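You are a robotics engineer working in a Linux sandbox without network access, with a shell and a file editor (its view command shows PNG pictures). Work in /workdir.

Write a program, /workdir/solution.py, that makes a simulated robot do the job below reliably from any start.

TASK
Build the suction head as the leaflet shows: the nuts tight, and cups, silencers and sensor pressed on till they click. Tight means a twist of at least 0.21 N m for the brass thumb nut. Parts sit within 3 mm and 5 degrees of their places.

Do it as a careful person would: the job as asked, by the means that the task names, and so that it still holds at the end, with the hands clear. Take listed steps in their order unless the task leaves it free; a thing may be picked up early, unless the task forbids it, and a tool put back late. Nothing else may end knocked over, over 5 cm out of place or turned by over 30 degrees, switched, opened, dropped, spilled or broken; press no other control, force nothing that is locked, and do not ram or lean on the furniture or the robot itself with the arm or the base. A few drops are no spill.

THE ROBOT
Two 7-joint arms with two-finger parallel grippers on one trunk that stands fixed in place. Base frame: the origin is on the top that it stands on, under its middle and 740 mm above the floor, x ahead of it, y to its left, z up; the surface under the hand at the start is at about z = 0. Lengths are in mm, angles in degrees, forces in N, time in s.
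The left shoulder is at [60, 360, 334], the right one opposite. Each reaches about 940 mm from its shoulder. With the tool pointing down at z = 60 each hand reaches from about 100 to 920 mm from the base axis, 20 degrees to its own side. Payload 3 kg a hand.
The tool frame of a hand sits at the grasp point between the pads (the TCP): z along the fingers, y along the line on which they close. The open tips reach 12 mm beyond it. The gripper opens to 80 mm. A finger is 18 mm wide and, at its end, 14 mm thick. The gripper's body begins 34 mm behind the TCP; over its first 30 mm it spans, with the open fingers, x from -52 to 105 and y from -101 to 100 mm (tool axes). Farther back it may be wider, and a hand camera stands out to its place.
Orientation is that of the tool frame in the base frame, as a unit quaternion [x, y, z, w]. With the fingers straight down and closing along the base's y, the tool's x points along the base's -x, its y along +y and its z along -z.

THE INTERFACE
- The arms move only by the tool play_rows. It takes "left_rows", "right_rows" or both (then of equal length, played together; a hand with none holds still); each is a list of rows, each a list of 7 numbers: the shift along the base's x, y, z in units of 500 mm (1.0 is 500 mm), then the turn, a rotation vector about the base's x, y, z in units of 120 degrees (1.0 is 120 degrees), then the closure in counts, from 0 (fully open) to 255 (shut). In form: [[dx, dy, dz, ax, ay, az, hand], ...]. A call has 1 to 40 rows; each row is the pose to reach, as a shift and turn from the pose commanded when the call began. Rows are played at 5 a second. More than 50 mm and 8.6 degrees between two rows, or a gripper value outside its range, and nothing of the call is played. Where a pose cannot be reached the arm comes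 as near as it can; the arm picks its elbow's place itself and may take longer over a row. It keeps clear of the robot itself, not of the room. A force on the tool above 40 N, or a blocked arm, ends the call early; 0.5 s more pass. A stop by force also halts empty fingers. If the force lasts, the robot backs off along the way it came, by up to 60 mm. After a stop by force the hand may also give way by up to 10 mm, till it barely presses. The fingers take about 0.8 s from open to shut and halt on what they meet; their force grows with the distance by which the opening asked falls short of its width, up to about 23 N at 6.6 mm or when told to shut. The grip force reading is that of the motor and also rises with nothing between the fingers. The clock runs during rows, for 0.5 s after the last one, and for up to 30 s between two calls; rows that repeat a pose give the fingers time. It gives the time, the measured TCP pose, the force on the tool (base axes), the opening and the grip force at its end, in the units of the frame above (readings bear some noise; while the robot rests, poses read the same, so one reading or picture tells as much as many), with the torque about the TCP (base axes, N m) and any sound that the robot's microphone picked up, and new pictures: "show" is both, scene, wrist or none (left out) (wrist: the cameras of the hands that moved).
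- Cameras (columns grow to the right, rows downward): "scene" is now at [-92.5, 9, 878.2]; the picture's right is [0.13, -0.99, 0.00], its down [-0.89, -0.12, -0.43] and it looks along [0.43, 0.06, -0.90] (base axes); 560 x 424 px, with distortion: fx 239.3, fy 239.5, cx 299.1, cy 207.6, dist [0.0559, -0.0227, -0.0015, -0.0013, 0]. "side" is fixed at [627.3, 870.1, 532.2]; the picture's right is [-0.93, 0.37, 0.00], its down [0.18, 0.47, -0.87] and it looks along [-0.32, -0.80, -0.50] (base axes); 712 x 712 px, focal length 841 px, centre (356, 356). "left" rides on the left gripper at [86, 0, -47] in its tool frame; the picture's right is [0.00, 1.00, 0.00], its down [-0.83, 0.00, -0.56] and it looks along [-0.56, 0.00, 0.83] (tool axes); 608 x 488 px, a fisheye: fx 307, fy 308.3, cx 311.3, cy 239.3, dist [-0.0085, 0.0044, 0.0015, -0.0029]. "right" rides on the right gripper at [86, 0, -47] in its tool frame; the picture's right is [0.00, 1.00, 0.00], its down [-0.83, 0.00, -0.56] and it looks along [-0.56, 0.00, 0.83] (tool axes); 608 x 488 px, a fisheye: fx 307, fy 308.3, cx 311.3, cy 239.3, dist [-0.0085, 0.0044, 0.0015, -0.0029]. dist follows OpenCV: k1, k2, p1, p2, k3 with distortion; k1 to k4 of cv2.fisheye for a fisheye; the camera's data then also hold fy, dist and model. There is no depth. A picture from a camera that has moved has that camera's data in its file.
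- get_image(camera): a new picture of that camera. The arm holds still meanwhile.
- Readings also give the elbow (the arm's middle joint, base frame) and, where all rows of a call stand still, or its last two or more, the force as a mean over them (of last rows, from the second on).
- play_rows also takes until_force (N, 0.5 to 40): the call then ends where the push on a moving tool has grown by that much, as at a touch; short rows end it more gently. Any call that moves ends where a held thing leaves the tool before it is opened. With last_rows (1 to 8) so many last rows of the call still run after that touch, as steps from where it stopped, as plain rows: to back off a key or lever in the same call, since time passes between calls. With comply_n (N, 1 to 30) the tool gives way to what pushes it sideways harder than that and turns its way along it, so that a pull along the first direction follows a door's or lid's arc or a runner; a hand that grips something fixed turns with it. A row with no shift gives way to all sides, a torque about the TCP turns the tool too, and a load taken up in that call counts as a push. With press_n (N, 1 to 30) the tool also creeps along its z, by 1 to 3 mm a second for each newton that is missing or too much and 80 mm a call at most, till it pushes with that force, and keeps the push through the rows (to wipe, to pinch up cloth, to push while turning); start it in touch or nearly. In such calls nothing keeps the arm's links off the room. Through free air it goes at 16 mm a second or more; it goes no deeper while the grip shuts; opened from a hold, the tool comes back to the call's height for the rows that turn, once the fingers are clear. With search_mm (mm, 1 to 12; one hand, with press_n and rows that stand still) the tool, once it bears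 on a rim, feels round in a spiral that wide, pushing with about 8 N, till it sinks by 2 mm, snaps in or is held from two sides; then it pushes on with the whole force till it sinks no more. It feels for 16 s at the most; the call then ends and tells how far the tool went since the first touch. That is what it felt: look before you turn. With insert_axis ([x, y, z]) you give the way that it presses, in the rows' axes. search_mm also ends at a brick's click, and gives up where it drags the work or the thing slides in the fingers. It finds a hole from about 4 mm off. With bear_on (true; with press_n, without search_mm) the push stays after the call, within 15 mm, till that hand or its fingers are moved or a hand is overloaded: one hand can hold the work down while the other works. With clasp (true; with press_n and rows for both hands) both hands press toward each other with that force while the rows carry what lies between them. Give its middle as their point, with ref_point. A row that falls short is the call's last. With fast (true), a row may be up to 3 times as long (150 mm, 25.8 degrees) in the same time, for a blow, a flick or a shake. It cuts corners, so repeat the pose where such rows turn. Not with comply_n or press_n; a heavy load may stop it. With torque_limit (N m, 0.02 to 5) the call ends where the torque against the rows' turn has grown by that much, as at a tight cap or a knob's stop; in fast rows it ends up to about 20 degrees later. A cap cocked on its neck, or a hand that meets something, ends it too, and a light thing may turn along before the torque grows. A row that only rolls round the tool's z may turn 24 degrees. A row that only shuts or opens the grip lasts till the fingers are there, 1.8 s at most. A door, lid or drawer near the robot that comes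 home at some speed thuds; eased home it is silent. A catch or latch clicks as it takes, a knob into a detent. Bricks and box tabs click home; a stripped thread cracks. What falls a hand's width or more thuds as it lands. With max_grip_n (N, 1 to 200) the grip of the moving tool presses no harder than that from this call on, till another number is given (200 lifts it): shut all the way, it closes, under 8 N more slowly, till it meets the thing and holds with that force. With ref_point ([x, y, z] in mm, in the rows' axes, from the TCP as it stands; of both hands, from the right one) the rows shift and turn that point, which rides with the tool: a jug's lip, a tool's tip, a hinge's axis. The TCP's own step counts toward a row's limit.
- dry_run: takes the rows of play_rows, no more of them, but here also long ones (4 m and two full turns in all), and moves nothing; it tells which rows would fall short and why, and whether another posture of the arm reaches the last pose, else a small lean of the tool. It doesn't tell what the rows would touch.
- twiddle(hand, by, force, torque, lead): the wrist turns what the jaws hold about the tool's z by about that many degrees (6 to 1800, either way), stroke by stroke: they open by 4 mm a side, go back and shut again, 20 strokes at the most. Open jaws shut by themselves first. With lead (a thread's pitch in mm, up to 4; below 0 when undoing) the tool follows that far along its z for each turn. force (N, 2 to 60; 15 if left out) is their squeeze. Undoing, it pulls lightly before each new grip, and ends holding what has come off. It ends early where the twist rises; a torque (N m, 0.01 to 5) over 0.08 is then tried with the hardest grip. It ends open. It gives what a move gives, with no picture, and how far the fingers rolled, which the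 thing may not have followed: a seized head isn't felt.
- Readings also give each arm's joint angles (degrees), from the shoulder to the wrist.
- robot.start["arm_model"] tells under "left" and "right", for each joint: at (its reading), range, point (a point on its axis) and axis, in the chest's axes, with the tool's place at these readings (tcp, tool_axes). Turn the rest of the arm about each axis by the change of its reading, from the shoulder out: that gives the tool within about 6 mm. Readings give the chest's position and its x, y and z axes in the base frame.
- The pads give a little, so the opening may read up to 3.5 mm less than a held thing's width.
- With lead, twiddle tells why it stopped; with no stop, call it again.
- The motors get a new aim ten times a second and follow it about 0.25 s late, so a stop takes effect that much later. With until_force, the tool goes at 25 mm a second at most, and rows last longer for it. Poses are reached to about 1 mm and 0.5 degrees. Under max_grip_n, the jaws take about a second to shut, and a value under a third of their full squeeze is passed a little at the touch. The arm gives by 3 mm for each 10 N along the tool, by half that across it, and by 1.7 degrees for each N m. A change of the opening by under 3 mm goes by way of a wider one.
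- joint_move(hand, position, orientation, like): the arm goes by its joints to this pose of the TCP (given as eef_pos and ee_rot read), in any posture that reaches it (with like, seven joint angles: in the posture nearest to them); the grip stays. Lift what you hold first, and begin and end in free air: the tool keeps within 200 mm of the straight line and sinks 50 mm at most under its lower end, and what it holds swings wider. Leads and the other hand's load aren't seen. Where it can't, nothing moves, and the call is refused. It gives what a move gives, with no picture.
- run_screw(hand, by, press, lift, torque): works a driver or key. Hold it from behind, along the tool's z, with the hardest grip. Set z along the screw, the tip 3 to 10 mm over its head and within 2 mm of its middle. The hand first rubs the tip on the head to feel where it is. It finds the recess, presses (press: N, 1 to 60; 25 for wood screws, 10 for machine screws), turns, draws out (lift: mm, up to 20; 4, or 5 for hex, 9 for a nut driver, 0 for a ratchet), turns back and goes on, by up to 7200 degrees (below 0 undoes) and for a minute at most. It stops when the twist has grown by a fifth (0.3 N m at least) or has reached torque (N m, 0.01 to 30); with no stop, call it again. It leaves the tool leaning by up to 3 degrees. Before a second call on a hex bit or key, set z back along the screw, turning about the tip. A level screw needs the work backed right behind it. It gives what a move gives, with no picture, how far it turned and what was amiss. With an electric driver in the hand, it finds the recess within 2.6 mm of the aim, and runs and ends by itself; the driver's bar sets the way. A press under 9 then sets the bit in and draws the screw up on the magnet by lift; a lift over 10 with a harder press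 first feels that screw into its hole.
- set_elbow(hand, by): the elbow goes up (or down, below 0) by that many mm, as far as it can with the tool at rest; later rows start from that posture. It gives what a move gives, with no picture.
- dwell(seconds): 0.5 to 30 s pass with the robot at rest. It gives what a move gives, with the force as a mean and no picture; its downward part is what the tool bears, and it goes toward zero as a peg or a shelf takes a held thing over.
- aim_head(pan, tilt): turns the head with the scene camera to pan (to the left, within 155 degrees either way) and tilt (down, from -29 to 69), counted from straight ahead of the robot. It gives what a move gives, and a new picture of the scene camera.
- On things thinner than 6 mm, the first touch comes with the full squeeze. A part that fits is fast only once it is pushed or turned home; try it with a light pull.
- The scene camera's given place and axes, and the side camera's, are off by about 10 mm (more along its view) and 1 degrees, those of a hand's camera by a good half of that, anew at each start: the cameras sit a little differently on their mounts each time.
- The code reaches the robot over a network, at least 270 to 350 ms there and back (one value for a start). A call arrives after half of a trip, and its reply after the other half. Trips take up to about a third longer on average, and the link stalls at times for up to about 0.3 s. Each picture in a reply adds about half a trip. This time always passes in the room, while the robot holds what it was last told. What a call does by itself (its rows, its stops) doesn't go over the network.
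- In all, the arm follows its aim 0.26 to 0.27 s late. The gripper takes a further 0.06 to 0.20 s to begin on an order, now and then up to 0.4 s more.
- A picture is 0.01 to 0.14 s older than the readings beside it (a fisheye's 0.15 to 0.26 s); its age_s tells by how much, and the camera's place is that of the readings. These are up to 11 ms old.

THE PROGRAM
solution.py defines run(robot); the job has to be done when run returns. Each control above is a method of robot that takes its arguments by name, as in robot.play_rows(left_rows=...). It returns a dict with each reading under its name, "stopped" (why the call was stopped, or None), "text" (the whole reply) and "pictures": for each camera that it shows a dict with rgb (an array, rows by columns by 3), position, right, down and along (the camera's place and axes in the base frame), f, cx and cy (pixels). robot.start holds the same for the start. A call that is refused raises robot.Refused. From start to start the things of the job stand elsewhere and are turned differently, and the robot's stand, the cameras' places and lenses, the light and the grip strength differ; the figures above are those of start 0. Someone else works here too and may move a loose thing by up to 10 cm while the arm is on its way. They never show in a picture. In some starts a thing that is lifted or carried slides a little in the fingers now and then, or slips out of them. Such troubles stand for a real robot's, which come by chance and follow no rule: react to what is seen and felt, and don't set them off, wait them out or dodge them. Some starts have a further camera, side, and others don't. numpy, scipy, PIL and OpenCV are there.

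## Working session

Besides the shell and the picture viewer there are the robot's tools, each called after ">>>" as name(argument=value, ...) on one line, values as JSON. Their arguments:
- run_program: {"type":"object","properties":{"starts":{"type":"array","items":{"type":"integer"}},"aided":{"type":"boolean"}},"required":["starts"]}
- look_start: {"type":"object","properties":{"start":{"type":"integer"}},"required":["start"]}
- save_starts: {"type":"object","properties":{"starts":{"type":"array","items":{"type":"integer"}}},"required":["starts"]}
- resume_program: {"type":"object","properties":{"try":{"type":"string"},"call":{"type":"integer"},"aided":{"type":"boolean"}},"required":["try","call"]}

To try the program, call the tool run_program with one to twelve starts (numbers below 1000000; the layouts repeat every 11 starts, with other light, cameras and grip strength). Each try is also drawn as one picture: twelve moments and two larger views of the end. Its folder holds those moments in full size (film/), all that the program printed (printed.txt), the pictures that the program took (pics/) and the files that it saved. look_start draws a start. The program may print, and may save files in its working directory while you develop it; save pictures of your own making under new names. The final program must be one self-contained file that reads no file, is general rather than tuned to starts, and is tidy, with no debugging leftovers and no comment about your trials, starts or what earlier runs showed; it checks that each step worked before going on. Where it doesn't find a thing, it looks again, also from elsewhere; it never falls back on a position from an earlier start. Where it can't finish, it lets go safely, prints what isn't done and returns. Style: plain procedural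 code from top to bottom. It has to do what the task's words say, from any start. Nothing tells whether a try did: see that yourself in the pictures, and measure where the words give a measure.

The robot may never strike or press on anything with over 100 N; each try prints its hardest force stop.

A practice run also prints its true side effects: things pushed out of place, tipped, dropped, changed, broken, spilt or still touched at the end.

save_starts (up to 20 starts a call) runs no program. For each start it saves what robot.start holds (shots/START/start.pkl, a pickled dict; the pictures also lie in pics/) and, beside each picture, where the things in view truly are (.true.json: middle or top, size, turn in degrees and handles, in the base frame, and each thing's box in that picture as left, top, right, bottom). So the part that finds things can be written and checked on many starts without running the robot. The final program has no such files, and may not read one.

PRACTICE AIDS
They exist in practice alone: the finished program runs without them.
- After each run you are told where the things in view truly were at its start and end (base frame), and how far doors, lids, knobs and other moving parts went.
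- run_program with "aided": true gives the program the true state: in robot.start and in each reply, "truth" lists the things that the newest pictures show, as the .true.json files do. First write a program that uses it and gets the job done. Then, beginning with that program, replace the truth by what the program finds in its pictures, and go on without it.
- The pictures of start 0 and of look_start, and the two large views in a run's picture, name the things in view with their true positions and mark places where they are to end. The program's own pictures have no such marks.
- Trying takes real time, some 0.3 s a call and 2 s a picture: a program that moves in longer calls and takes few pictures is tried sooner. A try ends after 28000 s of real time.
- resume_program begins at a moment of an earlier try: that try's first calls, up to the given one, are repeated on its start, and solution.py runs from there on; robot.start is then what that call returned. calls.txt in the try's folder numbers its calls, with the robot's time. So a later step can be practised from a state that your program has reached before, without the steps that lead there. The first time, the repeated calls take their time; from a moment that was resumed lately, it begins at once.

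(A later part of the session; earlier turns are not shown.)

```bash
cd /workdir; ls -la src dev runs; wc -l src/*; cat src/a_head.py src/b_see.py
```

```text
dev:
total 436
drwxr-xr-x 2 agent agent   4096 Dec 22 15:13 .
drwxr-xr-x 9 agent agent   4096 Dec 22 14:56 ..
-rw-r--r-- 1 agent agent   3252 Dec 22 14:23 base0.py
-rw-r--r-- 1 agent agent   2322 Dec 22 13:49 cal003.pkl
-rw-r--r-- 1 agent agent   5875 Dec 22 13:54 cal003b.pkl
-rw-r--r-- 1 agent agent   2850 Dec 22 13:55 cal003c.pkl
-rw-r--r-- 1 agent agent   2014 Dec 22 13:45 cam.py
-rw-r--r-- 1 agent agent    454 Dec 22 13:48 data.py
-rw-r--r-- 1 agent agent    440 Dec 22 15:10 ed.py
-rw-r--r-- 1 agent agent  40802 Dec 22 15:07 jobs.pkl
-rw-r--r-- 1 agent agent 238836 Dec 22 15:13 jobs2.pkl
-rw-r--r-- 1 agent agent   2233 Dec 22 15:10 lib.py
-rw-r--r-- 1 agent agent   1160 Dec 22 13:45 m1.py
-rw-r--r-- 1 agent agent   4471 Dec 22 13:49 m2.py
-rw-r--r-- 1 agent agent   1502 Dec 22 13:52 m3.py
-rw-r--r-- 1 agent agent   1791 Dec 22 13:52 m4.py
-rw-r--r-- 1 agent agent   1905 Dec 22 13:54 m5.py
-rw-r--r-- 1 agent agent    934 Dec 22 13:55 m6.py
-rw-r--r-- 1 agent agent    820 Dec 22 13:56 m7.py
-rw-r--r-- 1 agent agent   1126 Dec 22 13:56 m8.py
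-rw-r--r-- 1 agent agent    816 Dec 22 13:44 mont.py
-rw-r--r-- 1 agent agent   8012 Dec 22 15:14 o1.txt
-rw-r--r-- 1 agent agent   7164 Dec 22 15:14 o2.txt
-rwxr-xr-x 1 agent agent    330 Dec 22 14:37 sl.sh
-rw-r--r-- 1 agent agent    416 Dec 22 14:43 t1.py
-rw-r--r-- 1 agent agent   2467 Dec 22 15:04 t10.py
-rw-r--r-- 1 agent agent    973 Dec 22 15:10 t11.py
-rw-r--r-- 1 agent agent   1591 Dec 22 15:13 t12.py
-rw-r--r-- 1 agent agent    670 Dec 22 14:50 t2.py
-rw-r--r-- 1 agent agent    443 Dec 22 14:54 t3.py
-rw-r--r-- 1 agent agent   1174 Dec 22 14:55 t4.py
-rw-r--r-- 1 agent agent    618 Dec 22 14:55 t5.py
-rw-r--r-- 1 agent agent    801 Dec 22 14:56 t6.py
-rw-r--r-- 1 agent agent   1071 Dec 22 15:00 t7.py
-rw-r--r-- 1 agent agent    984 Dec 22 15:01 t8.py
-rw-r--r-- 1 agent agent   1883 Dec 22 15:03 t9.py
-rw-r--r-- 1 agent agent    224 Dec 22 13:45 x1.npy
-rw-r--r-- 1 agent agent    344 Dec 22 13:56 x3.npy

runs:
total 92
drwxr-xr-x 23 agent agent 4096 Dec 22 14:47 .
drwxr-xr-x  9 agent agent 4096 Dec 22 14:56 ..
drwxr-xr-x  4 agent agent 4096 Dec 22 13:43 002_start0
drwxr-xr-x  4 agent agent 4096 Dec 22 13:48 003_start1
drwxr-xr-x  4 agent agent 4096 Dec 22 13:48 003_start10
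drwxr-xr-x  4 agent agent 4096 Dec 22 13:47 003_start11
drwxr-xr-x  4 agent agent 4096 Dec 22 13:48 003_start2
drwxr-xr-x  4 agent agent 4096 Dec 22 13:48 003_start3
drwxr-xr-x  4 agent agent 4096 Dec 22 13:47 003_start4
drwxr-xr-x  4 agent agent 4096 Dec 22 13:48 003_start5
drwxr-xr-x  4 agent agent 4096 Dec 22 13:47 003_start6
drwxr-xr-x  4 agent agent 4096 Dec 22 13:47 003_start7
drwxr-xr-x  4 agent agent 4096 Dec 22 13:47 003_start8
drwxr-xr-x  4 agent agent 4096 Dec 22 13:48 003_start9
drwxr-xr-x  4 agent agent 4096 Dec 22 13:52 004_start3
drwxr-xr-x  4 agent agent 4096 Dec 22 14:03 005_start3
drwxr-xr-x  4 agent agent 4096 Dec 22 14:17 006_start3
drwxr-xr-x  4 agent agent 4096 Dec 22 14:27 007_start3
drwxr-xr-x  4 agent agent 4096 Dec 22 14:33 008_start3
drwxr-xr-x  4 agent agent 4096 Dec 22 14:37 009_start3
drwxr-xr-x  4 agent agent 4096 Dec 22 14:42 010_start3
drwxr-xr-x  4 agent agent 4096 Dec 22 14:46 011_start3
drwxr-xr-x  4 agent agent 4096 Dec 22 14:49 012_start3

src:
total 72
drwxr-xr-x 2 agent agent  4096 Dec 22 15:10 .
drwxr-xr-x 9 agent agent  4096 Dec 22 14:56 ..
-rw-r--r-- 1 agent agent  7621 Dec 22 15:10 a_head.py
-rw-r--r-- 1 agent agent 16992 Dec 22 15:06 b_see.py
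-rw-r--r-- 1 agent agent  8107 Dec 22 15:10 c_find.py
-rw-r--r-- 1 agent agent 16035 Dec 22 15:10 d_move.py
-rw-r--r-- 1 agent agent  9851 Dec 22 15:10 e_plan.py
  163 src/a_head.py
  321 src/b_see.py
  148 src/c_find.py
  337 src/d_move.py
  180 src/e_plan.py
 1149 total
"""Builds the suction head in the leaflet's order: cartridges, silencers, side plates, nuts, cups, sensor.

Lengths are in mm and angles in degrees. A frame is a 4 x 4 matrix. A pose of a hand is
[x, y, z, yaw, pitch]: the jaws close along a level line, and a pitch above 0 raises the camera's side.
A box is (frame, half sizes, radius of its upright edges).
"""
import itertools

import cv2
import numpy as np
from scipy.ndimage import gaussian_filter1d
from scipy.optimize import least_squares
from scipy.spatial.transform import Rotation

HANDS = ("left", "right")
SIDE = {"left": 1, "right": -1}

# The parts. Round ones are stacks of (bottom z, bottom radius, top z, top radius, has the part's colour).
SHAPES = {
    "cartridge": [(0, 6, 3.7, 7.8, 1), (3.7, 7.8, 40.8, 7.8, 1), (40.8, 7.8, 42, 7, 1)],
    "silencer": [(0, 12.6, 7, 12.6, 0), (7, 12.5, 30.6, 12.5, 1), (30.6, 12.5, 33, 9.8, 1)],
    "nut": [(0, 8, 6.5, 8, 1), (6.5, 13.3, 15.3, 13.3, 1)],
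    "cup": [(0, 10.4, 12.2, 10.4, 1), (12.2, 10.4, 18, 18, 1), (18, 18, 24, 11.8, 1), (24, 11.8, 32.4, 19.8, 1)],
    "sensor": [(0, 5.6, 15, 5.6, 0), (15, 10.1, 19, 10.1, 0), (19, 8.8, 36.8, 8.8, 0), (36.8, 8.8, 44.1, 8.8, 1)],
}
HEIGHT = {"cartridge": 42, "silencer": 33, "plate": 62, "nut": 16, "cup": 33, "sensor": 45}
TILT_WHEN_LYING = {"cartridge": 90, "silencer": 90, "nut": 90, "cup": 70, "sensor": 90}
# Weights of red, green and blue that make a thing stand out from what is around it.
COLOUR = {"cartridge": (1, -1, 0), "silencer": (0, 0.3, 0.7), "nut": (0.5, 0.5, -1), "cup": (-1, 0, 1),
          "sensor": (1, -0.5, -0.5), "plate": (0.3, 0.4, 0.3), "leaflet": (0.3, 0.4, 0.3)}

# The manifold, from the table below its middle, with x toward the black block.
NIPPLES = [(x, y) for x in (32, -32) for y in (0, 58, -58)]
STUDS = [(x, y) for y in (116, -116) for x in (32, -32)]
MANIFOLD_TOP = 58
# Where each part's foot ends, as (kind, x, y, z, yaw), in the leaflet's order.
SEATS = ([("cartridge", 88, y, 42, 0) for y in (30, -30)] + [("silencer", 88, y, 64.5, 0) for y in (30, -30)]
         + [("plate", 0, 128 * side, 58, 90 * side) for side in (1, -1)] + [("nut", x, y, 62, 0) for x, y in STUDS]
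         + [("cup", x, y, 65.5, 0) for x, y in NIPPLES] + [("sensor", -86, 0, 43, 0)])

CLICKS = ("silencer", "cup", "sensor")
# How far above its seat a part first meets what it goes onto.
ENTRY = {"cartridge": 22, "silencer": 20, "plate": 14, "nut": 10, "cup": 12, "sensor": 15}
# The point of a part that the pads take, and how far beyond the TCP they take it.
GRIP_POINT = {"cartridge": (0, 0, 35), "silencer": (0, 0, 24), "plate": (30, 0, 54), "nut": (0, 0, 11), "cup": (0, 0, 30),
              "sensor": (0, 0, 32)}
GRIP_DEPTH = {"cartridge": 2, "silencer": 0, "plate": 0, "nut": 9, "cup": -3, "sensor": 1}
# Scores of match: what a hidden piece of outline counts for, the least for a find, and beyond doubt.
UNSEEN, FOUND, SURE = 0.28, 0.38, 0.58

CAMERA_ON_TOOL = np.array([[0, -0.8264, -0.563, 86], [1, 0, 0, 0], [0, -0.563, 0.8264, -47.5], [0, 0, 0, 1]])
CAMERA_LEAN = 34.3
SHOULDER = {"left": np.array([60, 360]), "right": np.array([60, -360])}
PARKED = {"left": (400, 590, 310, 20, 25), "right": (400, -590, 310, -20, 25)}


# ---------------------------------------------------------------- geometry

def frame(place=(0, 0, 0), yaw=0.0, tilt=0.0):
    """The frame at a place that is turned about z by yaw, then about its own y by tilt."""
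    c, s, ct, st = np.cos(np.radians(yaw)), np.sin(np.radians(yaw)), np.cos(np.radians(tilt)), np.sin(np.radians(tilt))
    return np.array([[c * ct, -s, c * st, place[0]], [s * ct, c, s * st, place[1]], [-st, 0, ct, place[2]], [0, 0, 0, 1.0]])


def tool_frame(pose):
    return frame(pose[:3], pose[3], 180 + pose[4])


def apply(matrix, points):
    return np.asarray(points) @ matrix[:3, :3].T + matrix[:3, 3]


def local(matrix, points):
    return (np.asarray(points) - matrix[:3, 3]) @ matrix[:3, :3]


def wrap(angle):
    return (angle + 180) % 360 - 180


def yaw_of(matrix):
    return np.degrees(np.arctan2(-matrix[0, 1], matrix[1, 1]))


def tilt_of(matrix):
    return np.degrees(np.arctan2(-matrix[2, 0], matrix[2, 2]))


def length(vectors):
    return np.linalg.norm(vectors, axis=-1)


def box(parent, xs, ys, zs, radius=0.0):
    ends = np.array([xs, ys, zs], float)
    return parent @ frame(ends.mean(1)), np.abs(ends[:, 1] - ends[:, 0]) / 2, radius


def post(parent, x, y, radius, zs):
    return box(parent, (x - radius, x + radius), (y - radius, y + radius), zs, radius)


def distance_to(solid, points):
    """How far each point is outside a box; below 0 inside it."""
    matrix, half, radius = solid
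    over = np.abs(local(matrix, points)) - half + (radius, radius, 0)
    x, y, z = over[..., 0], over[..., 1], over[..., 2]
    level = np.hypot(np.maximum(x, 0), np.maximum(y, 0)) + np.minimum(np.maximum(x, y), 0) - radius
    return np.hypot(np.maximum(level, 0), np.maximum(z, 0)) + np.minimum(np.maximum(level, z), 0)


def hidden(eye, points, boxes, grown=0.0):
    """Which points have a box between themselves and the eye."""
    result = np.zeros(points.shape[:-1], bool)
    for matrix, half, _ in boxes:
        start = local(matrix, eye)
        way = local(matrix, points) - start + 1e-9
        middle, spread = -start / way, np.abs((half + grown) / way)
        enter, leave = (middle - spread).max(-1), (middle + spread).min(-1)
        result |= (enter < leave) & (enter < 1) & (leave > 0)
    return result


def manifold_boxes(base):
    return [box(base, (-59, 59), (-156, 156), (44, MANIFOLD_TOP)), box(base, (59, 106), (-52, 52), (34, 64)),
            box(base, (-104, -59), (-18, 18), (44, MANIFOLD_TOP)), post(base, 0, 0, 40, (0, 44)),
            box(base, (-60, 60), (-85, 85), (0, 6))]


def stand_boxes():
    """The robot's own mast and the feet of its arms."""
    base = frame()
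    mast = [post(base, 0, 0, 50, (0, 45)), post(base, 0, 0, 25, (45, 90)), box(base, (-125, 85), (-27, 27), (88, 107)),
            post(frame((0, 0, 100), 0, -13), 0, 0, 28, (0, 900))]
    return mast + [solid for y in (360, -360) for solid in (box(base, (-60, 132), (y - 78, y + 78), (0, 400), 70),
                                                            box(base, (35, 100), (y - 98, y + 98), (0, 25), 20))]


def part_boxes(kind, matrix):
    if kind == "plate":
        return [box(matrix, (-32, 32), (-56, 56), (0, 4)), box(matrix, (28, 32), (-56, 56), (0, 62))]
    if kind == "leaflet":
        return [box(matrix @ frame(tilt=-60), (0, 305), (-212, 212), (-8, 0)), box(matrix, (0, 190), (-212, 212), (0, 5))]
    return [post(matrix, 0, 0, max(piece[3] for piece in SHAPES[kind]), (0, HEIGHT[kind]))]


def gripper_boxes(tool, opening):
    fingers = [box(tool, (-wide, wide), (side * opening / 2, side * (opening / 2 + thick)), zs) for side in (1, -1)
               for wide, thick, zs in ((9, 14, (12, -6)), (10, 20, (-6, -18)), (10.5, 26, (-18, -34)))]
    return fingers + [box(tool, (-21, 21), (-101, 101), (-34, -50)), box(tool, (-31, 31), (-103, 103), (-50, -105))]


def resting_frame(kind, x, y, ground, yaw, tilt):
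    """The frame of a part that rests on level ground with its middle above x, y."""
    up, across = np.cos(np.radians(tilt)), abs(np.sin(np.radians(tilt)))
    rims = [rim for piece in SHAPES[kind] for rim in (piece[0:2], piece[2:4])] if kind in SHAPES else [(0, 0)]
    middle = HEIGHT[kind] / 2
    return frame((x, y, ground + max((middle - z) * up + r * across for z, r in rims)), yaw, tilt) @ frame((0, 0, -middle))


def middle_of(part):
    return apply(part["frame"], (0, 0, HEIGHT[part["kind"]] / 2))


# ---------------------------------------------------------------- cameras

def camera_frame(tool, mount):
    """Where a hand's camera is, given the shift and turn by which it sits off on its mount."""
    off = frame(mount[:3])
    off[:3, :3] = cv2.Rodrigues(np.radians(mount[3:6]))[0]
    return tool @ CAMERA_ON_TOOL @ off


def measured_tool(reply, hand):
    tool = frame(reply[hand + "_eef_pos"])
    tool[:3, :3] = Rotation.from_quat(reply[hand + "_ee_rot"]).as_matrix()
    return tool


def make_view(reply, hand, mount):
    tool = measured_tool(reply, hand)
    return dict(reply["pictures"][hand], hand=hand, tool=tool, camera=camera_frame(tool, mount),
                gripper=gripper_boxes(tool, reply[hand + "_opening"]))


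def lens_gain(view, angle):
    k, square = view["dist"], angle * angle
    return 1 + square * (k[0] + square * (k[1] + square * (k[2] + square * k[3])))


def project(view, points):
    seen = local(view["camera"], points)
    aside = np.hypot(seen[..., 0], seen[..., 1]) + 1e-9
    angle = np.arctan2(aside, seen[..., 2])
    scale = angle * lens_gain(view, np.minimum(angle, 1.3)) / aside
    return np.stack([view["cx"] + view["f"] * scale * seen[..., 0], view["cy"] + view["fy"] * scale * seen[..., 1]], -1)


def on_level(view, pixels, z):
    """Where the pixels' rays meet the level z; far away for rays that do not."""
    flat = (np.asarray(pixels, float) - (view["cx"], view["cy"])) / (view["f"], view["fy"])
    bent = length(flat)[..., None] + 1e-9
    angle = bent / lens_gain(view, bent / lens_gain(view, bent))
    rays = np.concatenate([flat * np.sin(angle) / bent, np.cos(angle)], -1) @ view["camera"][:3, :3].T
    eye = view["camera"][:3, 3]
    return eye + rays * (z - eye[2]) / np.minimum(rays[..., 2:], -1e-3)


def in_sight(view, points, blockers):
    rows, columns = view["rgb"].shape[:2]
    off = np.abs(project(view, points) - (columns / 2, rows / 2))
    inside = (off[..., 0] < columns / 2 - 5) & (off[..., 1] < rows / 2 - 5) & (length(off) < 0.51 * columns)
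    return inside & ~hidden(view["camera"][:3, 3], points, blockers + view["gripper"], 0.5)


def sample(image, pixels):
    return cv2.remap(image, pixels.astype(np.float32), None, cv2.INTER_LINEAR, borderMode=cv2.BORDER_REPLICATE)


def colour_mask(view, kind):
    """The pixels that have the colour of a kind of thing, once the picture's colour cast is taken out."""
    image = cv2.GaussianBlur(view["rgb"], (0, 0), 0.8).astype(np.float32) + 4
    some = image[::8, ::8].reshape(-1, 3)
    some = some[(some.min(1) > 25) & (some.max(1) < 240)]
    red, green, blue = cv2.split(image / np.median(some / some.mean(1, keepdims=True), axis=0))
    if kind == "cup":
        mask = (blue > 1.7 * red) & (blue > 1.3 * green) & (blue > red + 25)
    elif kind == "cartridge":
        mask = (red > 1.8 * green) & (red > green + 18) & (green - blue < 0.18 * (red - blue))
    elif kind == "sensor":
        mask = (red > 2 * blue) & (red > blue + 45) & (np.abs((green - blue) / np.maximum(red - blue, 1) - 0.39) < 0.19)
    elif kind == "nut":
        mask = (green > 1.6 * blue) & (red > blue + 20) & (green - blue > 0.55 * (red - blue))
    elif kind == "wood":
        mask = (red > 1.3 * blue) & (red > blue + 15) & (green - blue > 0.4 * (red - blue))
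    else:
        grey = np.minimum(np.minimum(red, green), blue)
        width = int(view["f"] * 45 / max(view["camera"][2, 3] - 30, 60))
        around = cv2.morphologyEx(grey, cv2.MORPH_OPEN, np.ones((width, width)))
        mask = (grey > 1.3 * around + 20) & (grey > 0.8 * np.maximum(red, blue))
        mask = cv2.morphologyEx(mask.astype(np.uint8), cv2.MORPH_OPEN, np.ones((width // 5 | 1, width // 5 | 1)))
    return cv2.morphologyEx(mask.astype(np.uint8), cv2.MORPH_CLOSE, np.ones((3, 3)))


def blobs(view, kind, z, smallest, largest):
    """The middles, on the level z, of the patches of a colour whose areas (square mm) lie between two sizes."""
    _, _, stats, middles = cv2.connectedComponentsWithStats(colour_mask(view, kind))
    places = on_level(view, middles[1:], z)
    areas = stats[1:, cv2.CC_STAT_AREA] * (length(places - view["camera"][:3, 3]) / view["f"]) ** 2
    return places[(areas > smallest) & (areas < largest) & (stats[1:, cv2.CC_STAT_AREA] > 15)]


# ---------------------------------------------------------------- outlines and edges

def along_edges(corners, spacing, closed=True):
    """Evenly spread points on the lines from corner to corner, and the lines' directions there."""
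    corners = np.array(corners, float)
    sides = np.diff(np.vstack([corners, corners[:1]]) if closed else corners, axis=0)
    lengths = length(sides) + 1e-9
    marks = np.r_[0, np.cumsum(lengths)]
    at = np.arange(spacing / 2, marks[-1], spacing)
    side = np.searchsorted(marks, at) - 1
    directions = sides[side] / lengths[side, None]
    return corners[side] + directions * (at - marks[side])[:, None], directions


def ring(x, y, z, radius, corners=24):
    angles = np.arange(corners) * 2 * np.pi / corners
    return np.stack([x + radius * np.cos(angles), y + radius * np.sin(angles), np.full(corners, float(z))], -1)


def rectangle(xs, ys, z):
    return [(xs[0], ys[0], z), (xs[0], ys[1], z), (xs[1], ys[1], z), (xs[1], ys[0], z)]


def stack_outline(pieces, eye, corners=24):
    """The edges of a stack of round pieces as the eye sees them: points, directions and signs.

    The sign is 1 where the colour ends on the way out of a piece, -1 where it begins and 0 at other edges.
    """
    rims = [np.vstack([ring(0, 0, z0, r0, corners), ring(0, 0, z1, r1, corners)]) for z0, r0, z1, r1, _ in pieces]
    sight = np.vstack(rims).mean(0) - eye
    axes = frame(eye, np.degrees(np.arctan2(sight[1], sight[0])), np.degrees(np.arccos(sight[2] / length(sight))))

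    def flat(points):
        seen = local(axes, points)
        return seen[:, :2] / seen[:, 2:] * length(sight)

    hulls = [rim[cv2.convexHull(flat(rim).astype(np.float32), returnPoints=False)[:, 0]] for rim in rims]
    points, directions = map(np.vstack, zip(*[along_edges(hull, 2.0) for hull in hulls]))
    spots = flat(points)
    outward = (flat(points + 0.1 * directions) - spots)[:, ::-1] * (1, -1)
    outward *= 0.2 / (length(outward)[:, None] + 1e-9)
    probes = np.vstack([spots - outward, spots + outward])
    shows = np.full(len(probes), -1)
    for index in np.argsort([-abs((piece[0] + piece[2]) / 2 - eye[2]) for piece in pieces]):
        hull = flat(hulls[index])
        normals = (np.roll(hull, -1, 0) - hull)[:, ::-1] * (1, -1)
        shows[(probes @ normals.T < (hull * normals).sum(1)).all(1)] = pieces[index][4]
    inner, outer = shows.reshape(2, -1)
    edge = inner != outer
    return points[edge], directions[edge], ((inner == 1) * 1 - (outer == 1))[edge]


def plate_edges():
    lines = [along_edges([(28, 56, z), (-32, 56, z), (-32, -56, z), (28, -56, z)], 8, False) for z in (0, 4)]
    lines += [along_edges(ring(-12, y, 4, 4.85), 3) for y in (32, -32)]
    for x in (28, 32):
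        lines.append(along_edges([(x, 56, 4), (x, 56, 62), (x, -56, 62), (x, -56, 4)], 5, False))
        lines += [along_edges([(x, y - 5, 16), (x, y - 5, 50), (x, y + 5, 50), (x, y + 5, 16)], 7) for y in (-39, -13, 13, 39)]
    lines.append(along_edges([(32, 56, 0), (32, -56, 0)], 8, False))
    return map(np.vstack, zip(*lines))


PLATE_POINTS, PLATE_DIRECTIONS = plate_edges()


def outline(kind, eye):
    """The edges that a thing shows to an eye, all in the thing's own frame."""
    if kind == "plate":
        seen = ~hidden(eye, PLATE_POINTS, part_boxes(kind, frame()), -0.3)
        return PLATE_POINTS[seen], PLATE_DIRECTIONS[seen], np.zeros(seen.sum())
    if kind == "leaflet":
        points, directions = along_edges(apply(frame(tilt=-60), rectangle((0, 302), (-211, 211), 0)), 12)
        return points, directions, np.ones(len(points))
    return stack_outline(SHAPES[kind], eye)


def edge_responses(view, points, directions, signs, colour, reach):
    """How much the picture looks like an edge at 41 steps across each edge point, to reach pixels either way."""
    pixels = project(view, points)
    along = project(view, points + 0.1 * directions) - pixels
    along /= length(along)[:, None] + 1e-9
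    across = along[:, ::-1] * (1, -1)
    line = pixels[:, None] + across[:, None] * np.linspace(-reach, reach, 41)[:, None]
    shades = sum(sample(view["rgb"], line + shift * along[:, None]).astype(np.float32) for shift in (-1, 0, 1)) / 3
    falls = -6.3 * gaussian_filter1d(np.sqrt(shades + 10), 2.5, axis=1, order=1, mode="nearest")
    steps = np.where(signs[:, None] == 0, np.abs(falls).mean(2), signs[:, None] * (falls @ colour))
    return pixels, across, np.maximum(steps, 0) / (np.abs(steps).max(1, keepdims=True) + 0.6)


NUDGES = np.array(list(itertools.product(np.linspace(-1, 1, 9), repeat=3)))


def match(kind, views, blockers, frame_of, numbers, spans, rounds):
    """Changes the three numbers of frame_of, first by up to spans, till the thing's outline lies on edges.

    Returns the numbers, and how well the views bear the outline out, from 0 to 1.
    """
    numbers, spans, score = np.array(numbers, float), np.array(spans, float), 0.0
    for _ in range(rounds):
        matrix = frame_of(numbers)
        nudged = [frame_of(numbers + step) for step in np.diag(spans) / 10]
        total, count = np.zeros(len(NUDGES)), 0.0
        for view in views:
            points, directions, signs = outline(kind, local(matrix, view["camera"][:3, 3]))
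            seen = in_sight(view, apply(matrix, points), blockers)
            weights = np.where((signs == 0) & signs.any(), 0.4, 1.0)
            total, count = total + UNSEEN * weights[~seen].sum() / 2, count + weights.sum() - weights[~seen].sum() / 2
            if not seen.any():
                continue
            points, directions, signs = points[seen], directions[seen] @ matrix[:3, :3].T, signs[seen]
            shifts = 10 * (project(view, np.array([apply(m, points) for m in nudged])) - project(view, apply(matrix, points)))
            reach = max(5.0, 1.2 * length(length(shifts).T).max())
            _, across, responses = edge_responses(view, apply(matrix, points), directions, signs, COLOUR[kind], reach)
            steps = np.clip(np.rint(20 + NUDGES @ (shifts * across).sum(2) * 20 / reach), 0, 40).astype(int)
            total += responses[np.arange(len(points)), steps] @ weights[seen]
        scores = total / (count + 1)
        best = np.argmax(scores - 0.004 * length(NUDGES) ** 2)
        numbers, spans, score = numbers + NUDGES[best] * spans, spans * 0.4, scores[best]
    return numbers, score


# ---------------------------------------------------------------- the manifold and the other fixed things

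def guess_manifold(views):
    """The manifold's x, y and yaw from its grid of six brass nipples, or None."""
    best, found = 3.6, None
    for view in views:
        spots = blobs(view, "nut", MANIFOLD_TOP + 7, 60, 700)[:, :2]
        for first, last in itertools.permutations(spots, 2):
            if abs(length(last - first) - 116) < 10:
                yaw = np.degrees(np.arctan2(first[0] - last[0], last[1] - first[1]))
                base = frame((*(first + last) / 2, 0), yaw) @ frame((32, 0, 0))
                grid = apply(base, [(x, y, 0) for x, y in NIPPLES])[:, :2]
                score = np.maximum(0, 1 - length(grid[:, None] - spots).min(1) / 12).sum()
                if score > best:
                    best, found = score, np.array([base[0, 3], base[1, 3], (yaw + 90) % 180 - 90])
    return found


def manifold_edges(view, base, reach):
    """Pairs points on the manifold's rim and on its nipples' hexagons with the nearest edges in a picture."""
    eye = local(base, view["camera"][:3, 3])
    hexagons = [stack_outline([(MANIFOLD_TOP, 9.4, MANIFOLD_TOP + 7, 9.4, 1)], eye - (x, y, 0), 6) for x, y in NIPPLES]
    brass = (np.vstack([hexagon[0] + (x, y, 0) for hexagon, (x, y) in zip(hexagons, NIPPLES)]),
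             np.vstack([hexagon[1] for hexagon in hexagons]))
    rim = along_edges(rectangle((-59, 59), (-156, 156), MANIFOLD_TOP), 5)
    pairs = []
    for (points, directions), kind in ((brass, "nut"), (rim, "plate")):
        pixels, across, responses = edge_responses(view, apply(base, points), directions @ base[:3, :3].T,
                                                   np.ones(len(points)), COLOUR[kind], reach)
        steps = (responses * np.exp(-0.5 * np.linspace(-1, 1, 41) ** 2)).argmax(1)
        good = in_sight(view, apply(base, points), []) & (responses.max(1) > 0.55)
        found = pixels + across * ((steps - 20) * reach / 20)[:, None]
        pairs.append(np.c_[points, found, across, np.full(len(points), kind == "nut")][good])
    return np.vstack(pairs)


def calibrate(views, guess):
    """Fits the manifold's place and both cameras' mounts together. Returns them and the misfit in pixels."""
    def unpack(numbers):
        mounts = {"left": numbers[3:9], "right": numbers[9:15]}
        return (frame((numbers[0], numbers[1], 0), numbers[2]), mounts,
                [dict(view, camera=camera_frame(view["tool"], mounts[view["hand"]])) for view in views])

    def unlikely(numbers):
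        return numbers[3:] / np.r_[np.tile([12, 12, 18, 1.2, 1.2, 1.2], 2), 1, 1]

    def nipple_misfit(numbers):
        base, _, aimed = unpack(numbers)
        nipples = apply(base, [(x, y, MANIFOLD_TOP + 7) for x, y in NIPPLES])
        gaps = [project(view, nipples)[:, None] - pixels for view, pixels in zip(aimed, brass) if len(pixels)]
        return np.concatenate([gap[np.arange(6), length(gap).argmin(1)].ravel() for gap in gaps] + [unlikely(numbers)])

    def edge_misfit(numbers):
        base, _, aimed = unpack(numbers)
        gaps = [((project(view, apply(base, pair[:, :3])) - pair[:, 3:5]) * pair[:, 5:7]).sum(1)
                + np.where(pair[:, 7], numbers[15], numbers[16]) for view, pair in zip(aimed, pairs)]
        return np.concatenate(gaps + [unlikely(numbers)])

    brass = [project(view, blobs(view, "nut", MANIFOLD_TOP + 7, 60, 700)) for view in views]
    fit = least_squares(nipple_misfit, np.r_[guess, np.zeros(14)], loss="cauchy", f_scale=5, max_nfev=30)
    for reach in (10, 6, 5):
        base, _, aimed = unpack(fit.x)
        pairs = [manifold_edges(view, base, reach) for view in aimed]
        fit = least_squares(edge_misfit, fit.x, loss="cauchy", f_scale=reach / 8, max_nfev=15)
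    base, mounts, aimed = unpack(fit.x)
    base = max((base, base @ frame(yaw=180)), key=lambda turned: sum(tab_support(view, turned) for view in aimed))
    return base, mounts, np.median(np.abs(fit.fun))


def tab_support(view, base):
    """How clearly a picture shows the sensor's tab where this frame of the manifold would have it."""
    points, directions = along_edges(apply(base, rectangle((-104, -62), (-18, 18), MANIFOLD_TOP)), 4)
    responses = edge_responses(view, points, directions, np.ones(len(points)), COLOUR["plate"], 12)[2]
    return responses[:, 20] @ in_sight(view, points, [])


def find_leaflet(views, base):
    """The leaflet's stand behind the manifold, as boxes to keep clear of."""
    def frame_of(numbers):
        return base @ frame((numbers[0], numbers[1], 2), numbers[2])

    blockers = manifold_boxes(base)
    trials = [match("leaflet", views[:6], blockers, frame_of, (x, 0, yaw), (40, 60, 8), 3)
              for x in (150, 210, 270) for yaw in (-15, 0, 15)]
    numbers, score = match("leaflet", views, blockers, frame_of, max(trials, key=lambda trial: trial[1])[0], (10, 20, 3), 2)
    return part_boxes("leaflet", frame_of(numbers)) if score > 0.25 else [box(base, (170, 420), (-300, 300), (0, 270))]


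def table_grid(middle, half, step):
    """Points on the table in front of the robot that lie in a square."""
    xs = np.arange(max(middle[0] - half, -40), min(middle[0] + half, 780), step)
    return np.stack(np.meshgrid(xs, np.arange(middle[1] - half, middle[1] + half, step), [0.0], indexing="ij"), -1)[:, :, 0]


def find_boards(views, base, blockers):
    """The wooden boards that lie on the table, as boxes."""
    grid = table_grid(base[:2, 3], 640, 4) + (0, 0, 10)
    wood, seen = 0.0, 1e-9
    for view in views:
        weight = in_sight(view, grid, blockers) / length(grid - view["camera"][:3, 3]) ** 2
        wood, seen = wood + weight * sample(colour_mask(view, "wood"), project(view, grid)), seen + weight
    mask = cv2.morphologyEx((wood / (seen + 1e-6) > 0.5).astype(np.uint8), cv2.MORPH_CLOSE, np.ones((7, 7)))
    count, labels = cv2.connectedComponents(cv2.morphologyEx(mask, cv2.MORPH_OPEN, np.ones((7, 7))))
    boards = []
    for label in range(1, count):
        (x, y), (long, wide), yaw = cv2.minAreaRect(grid[labels == label][:, :2].astype(np.float32))
        if max(long, wide) > 70:
            thick = 8 if min(long, wide) > 70 else 14
            boards.append(box(frame((x, y, 0), yaw), (-long / 2 - 2, long / 2 + 2), (-wide / 2 - 2, wide / 2 + 2), (0, thick)))
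    return boards
```

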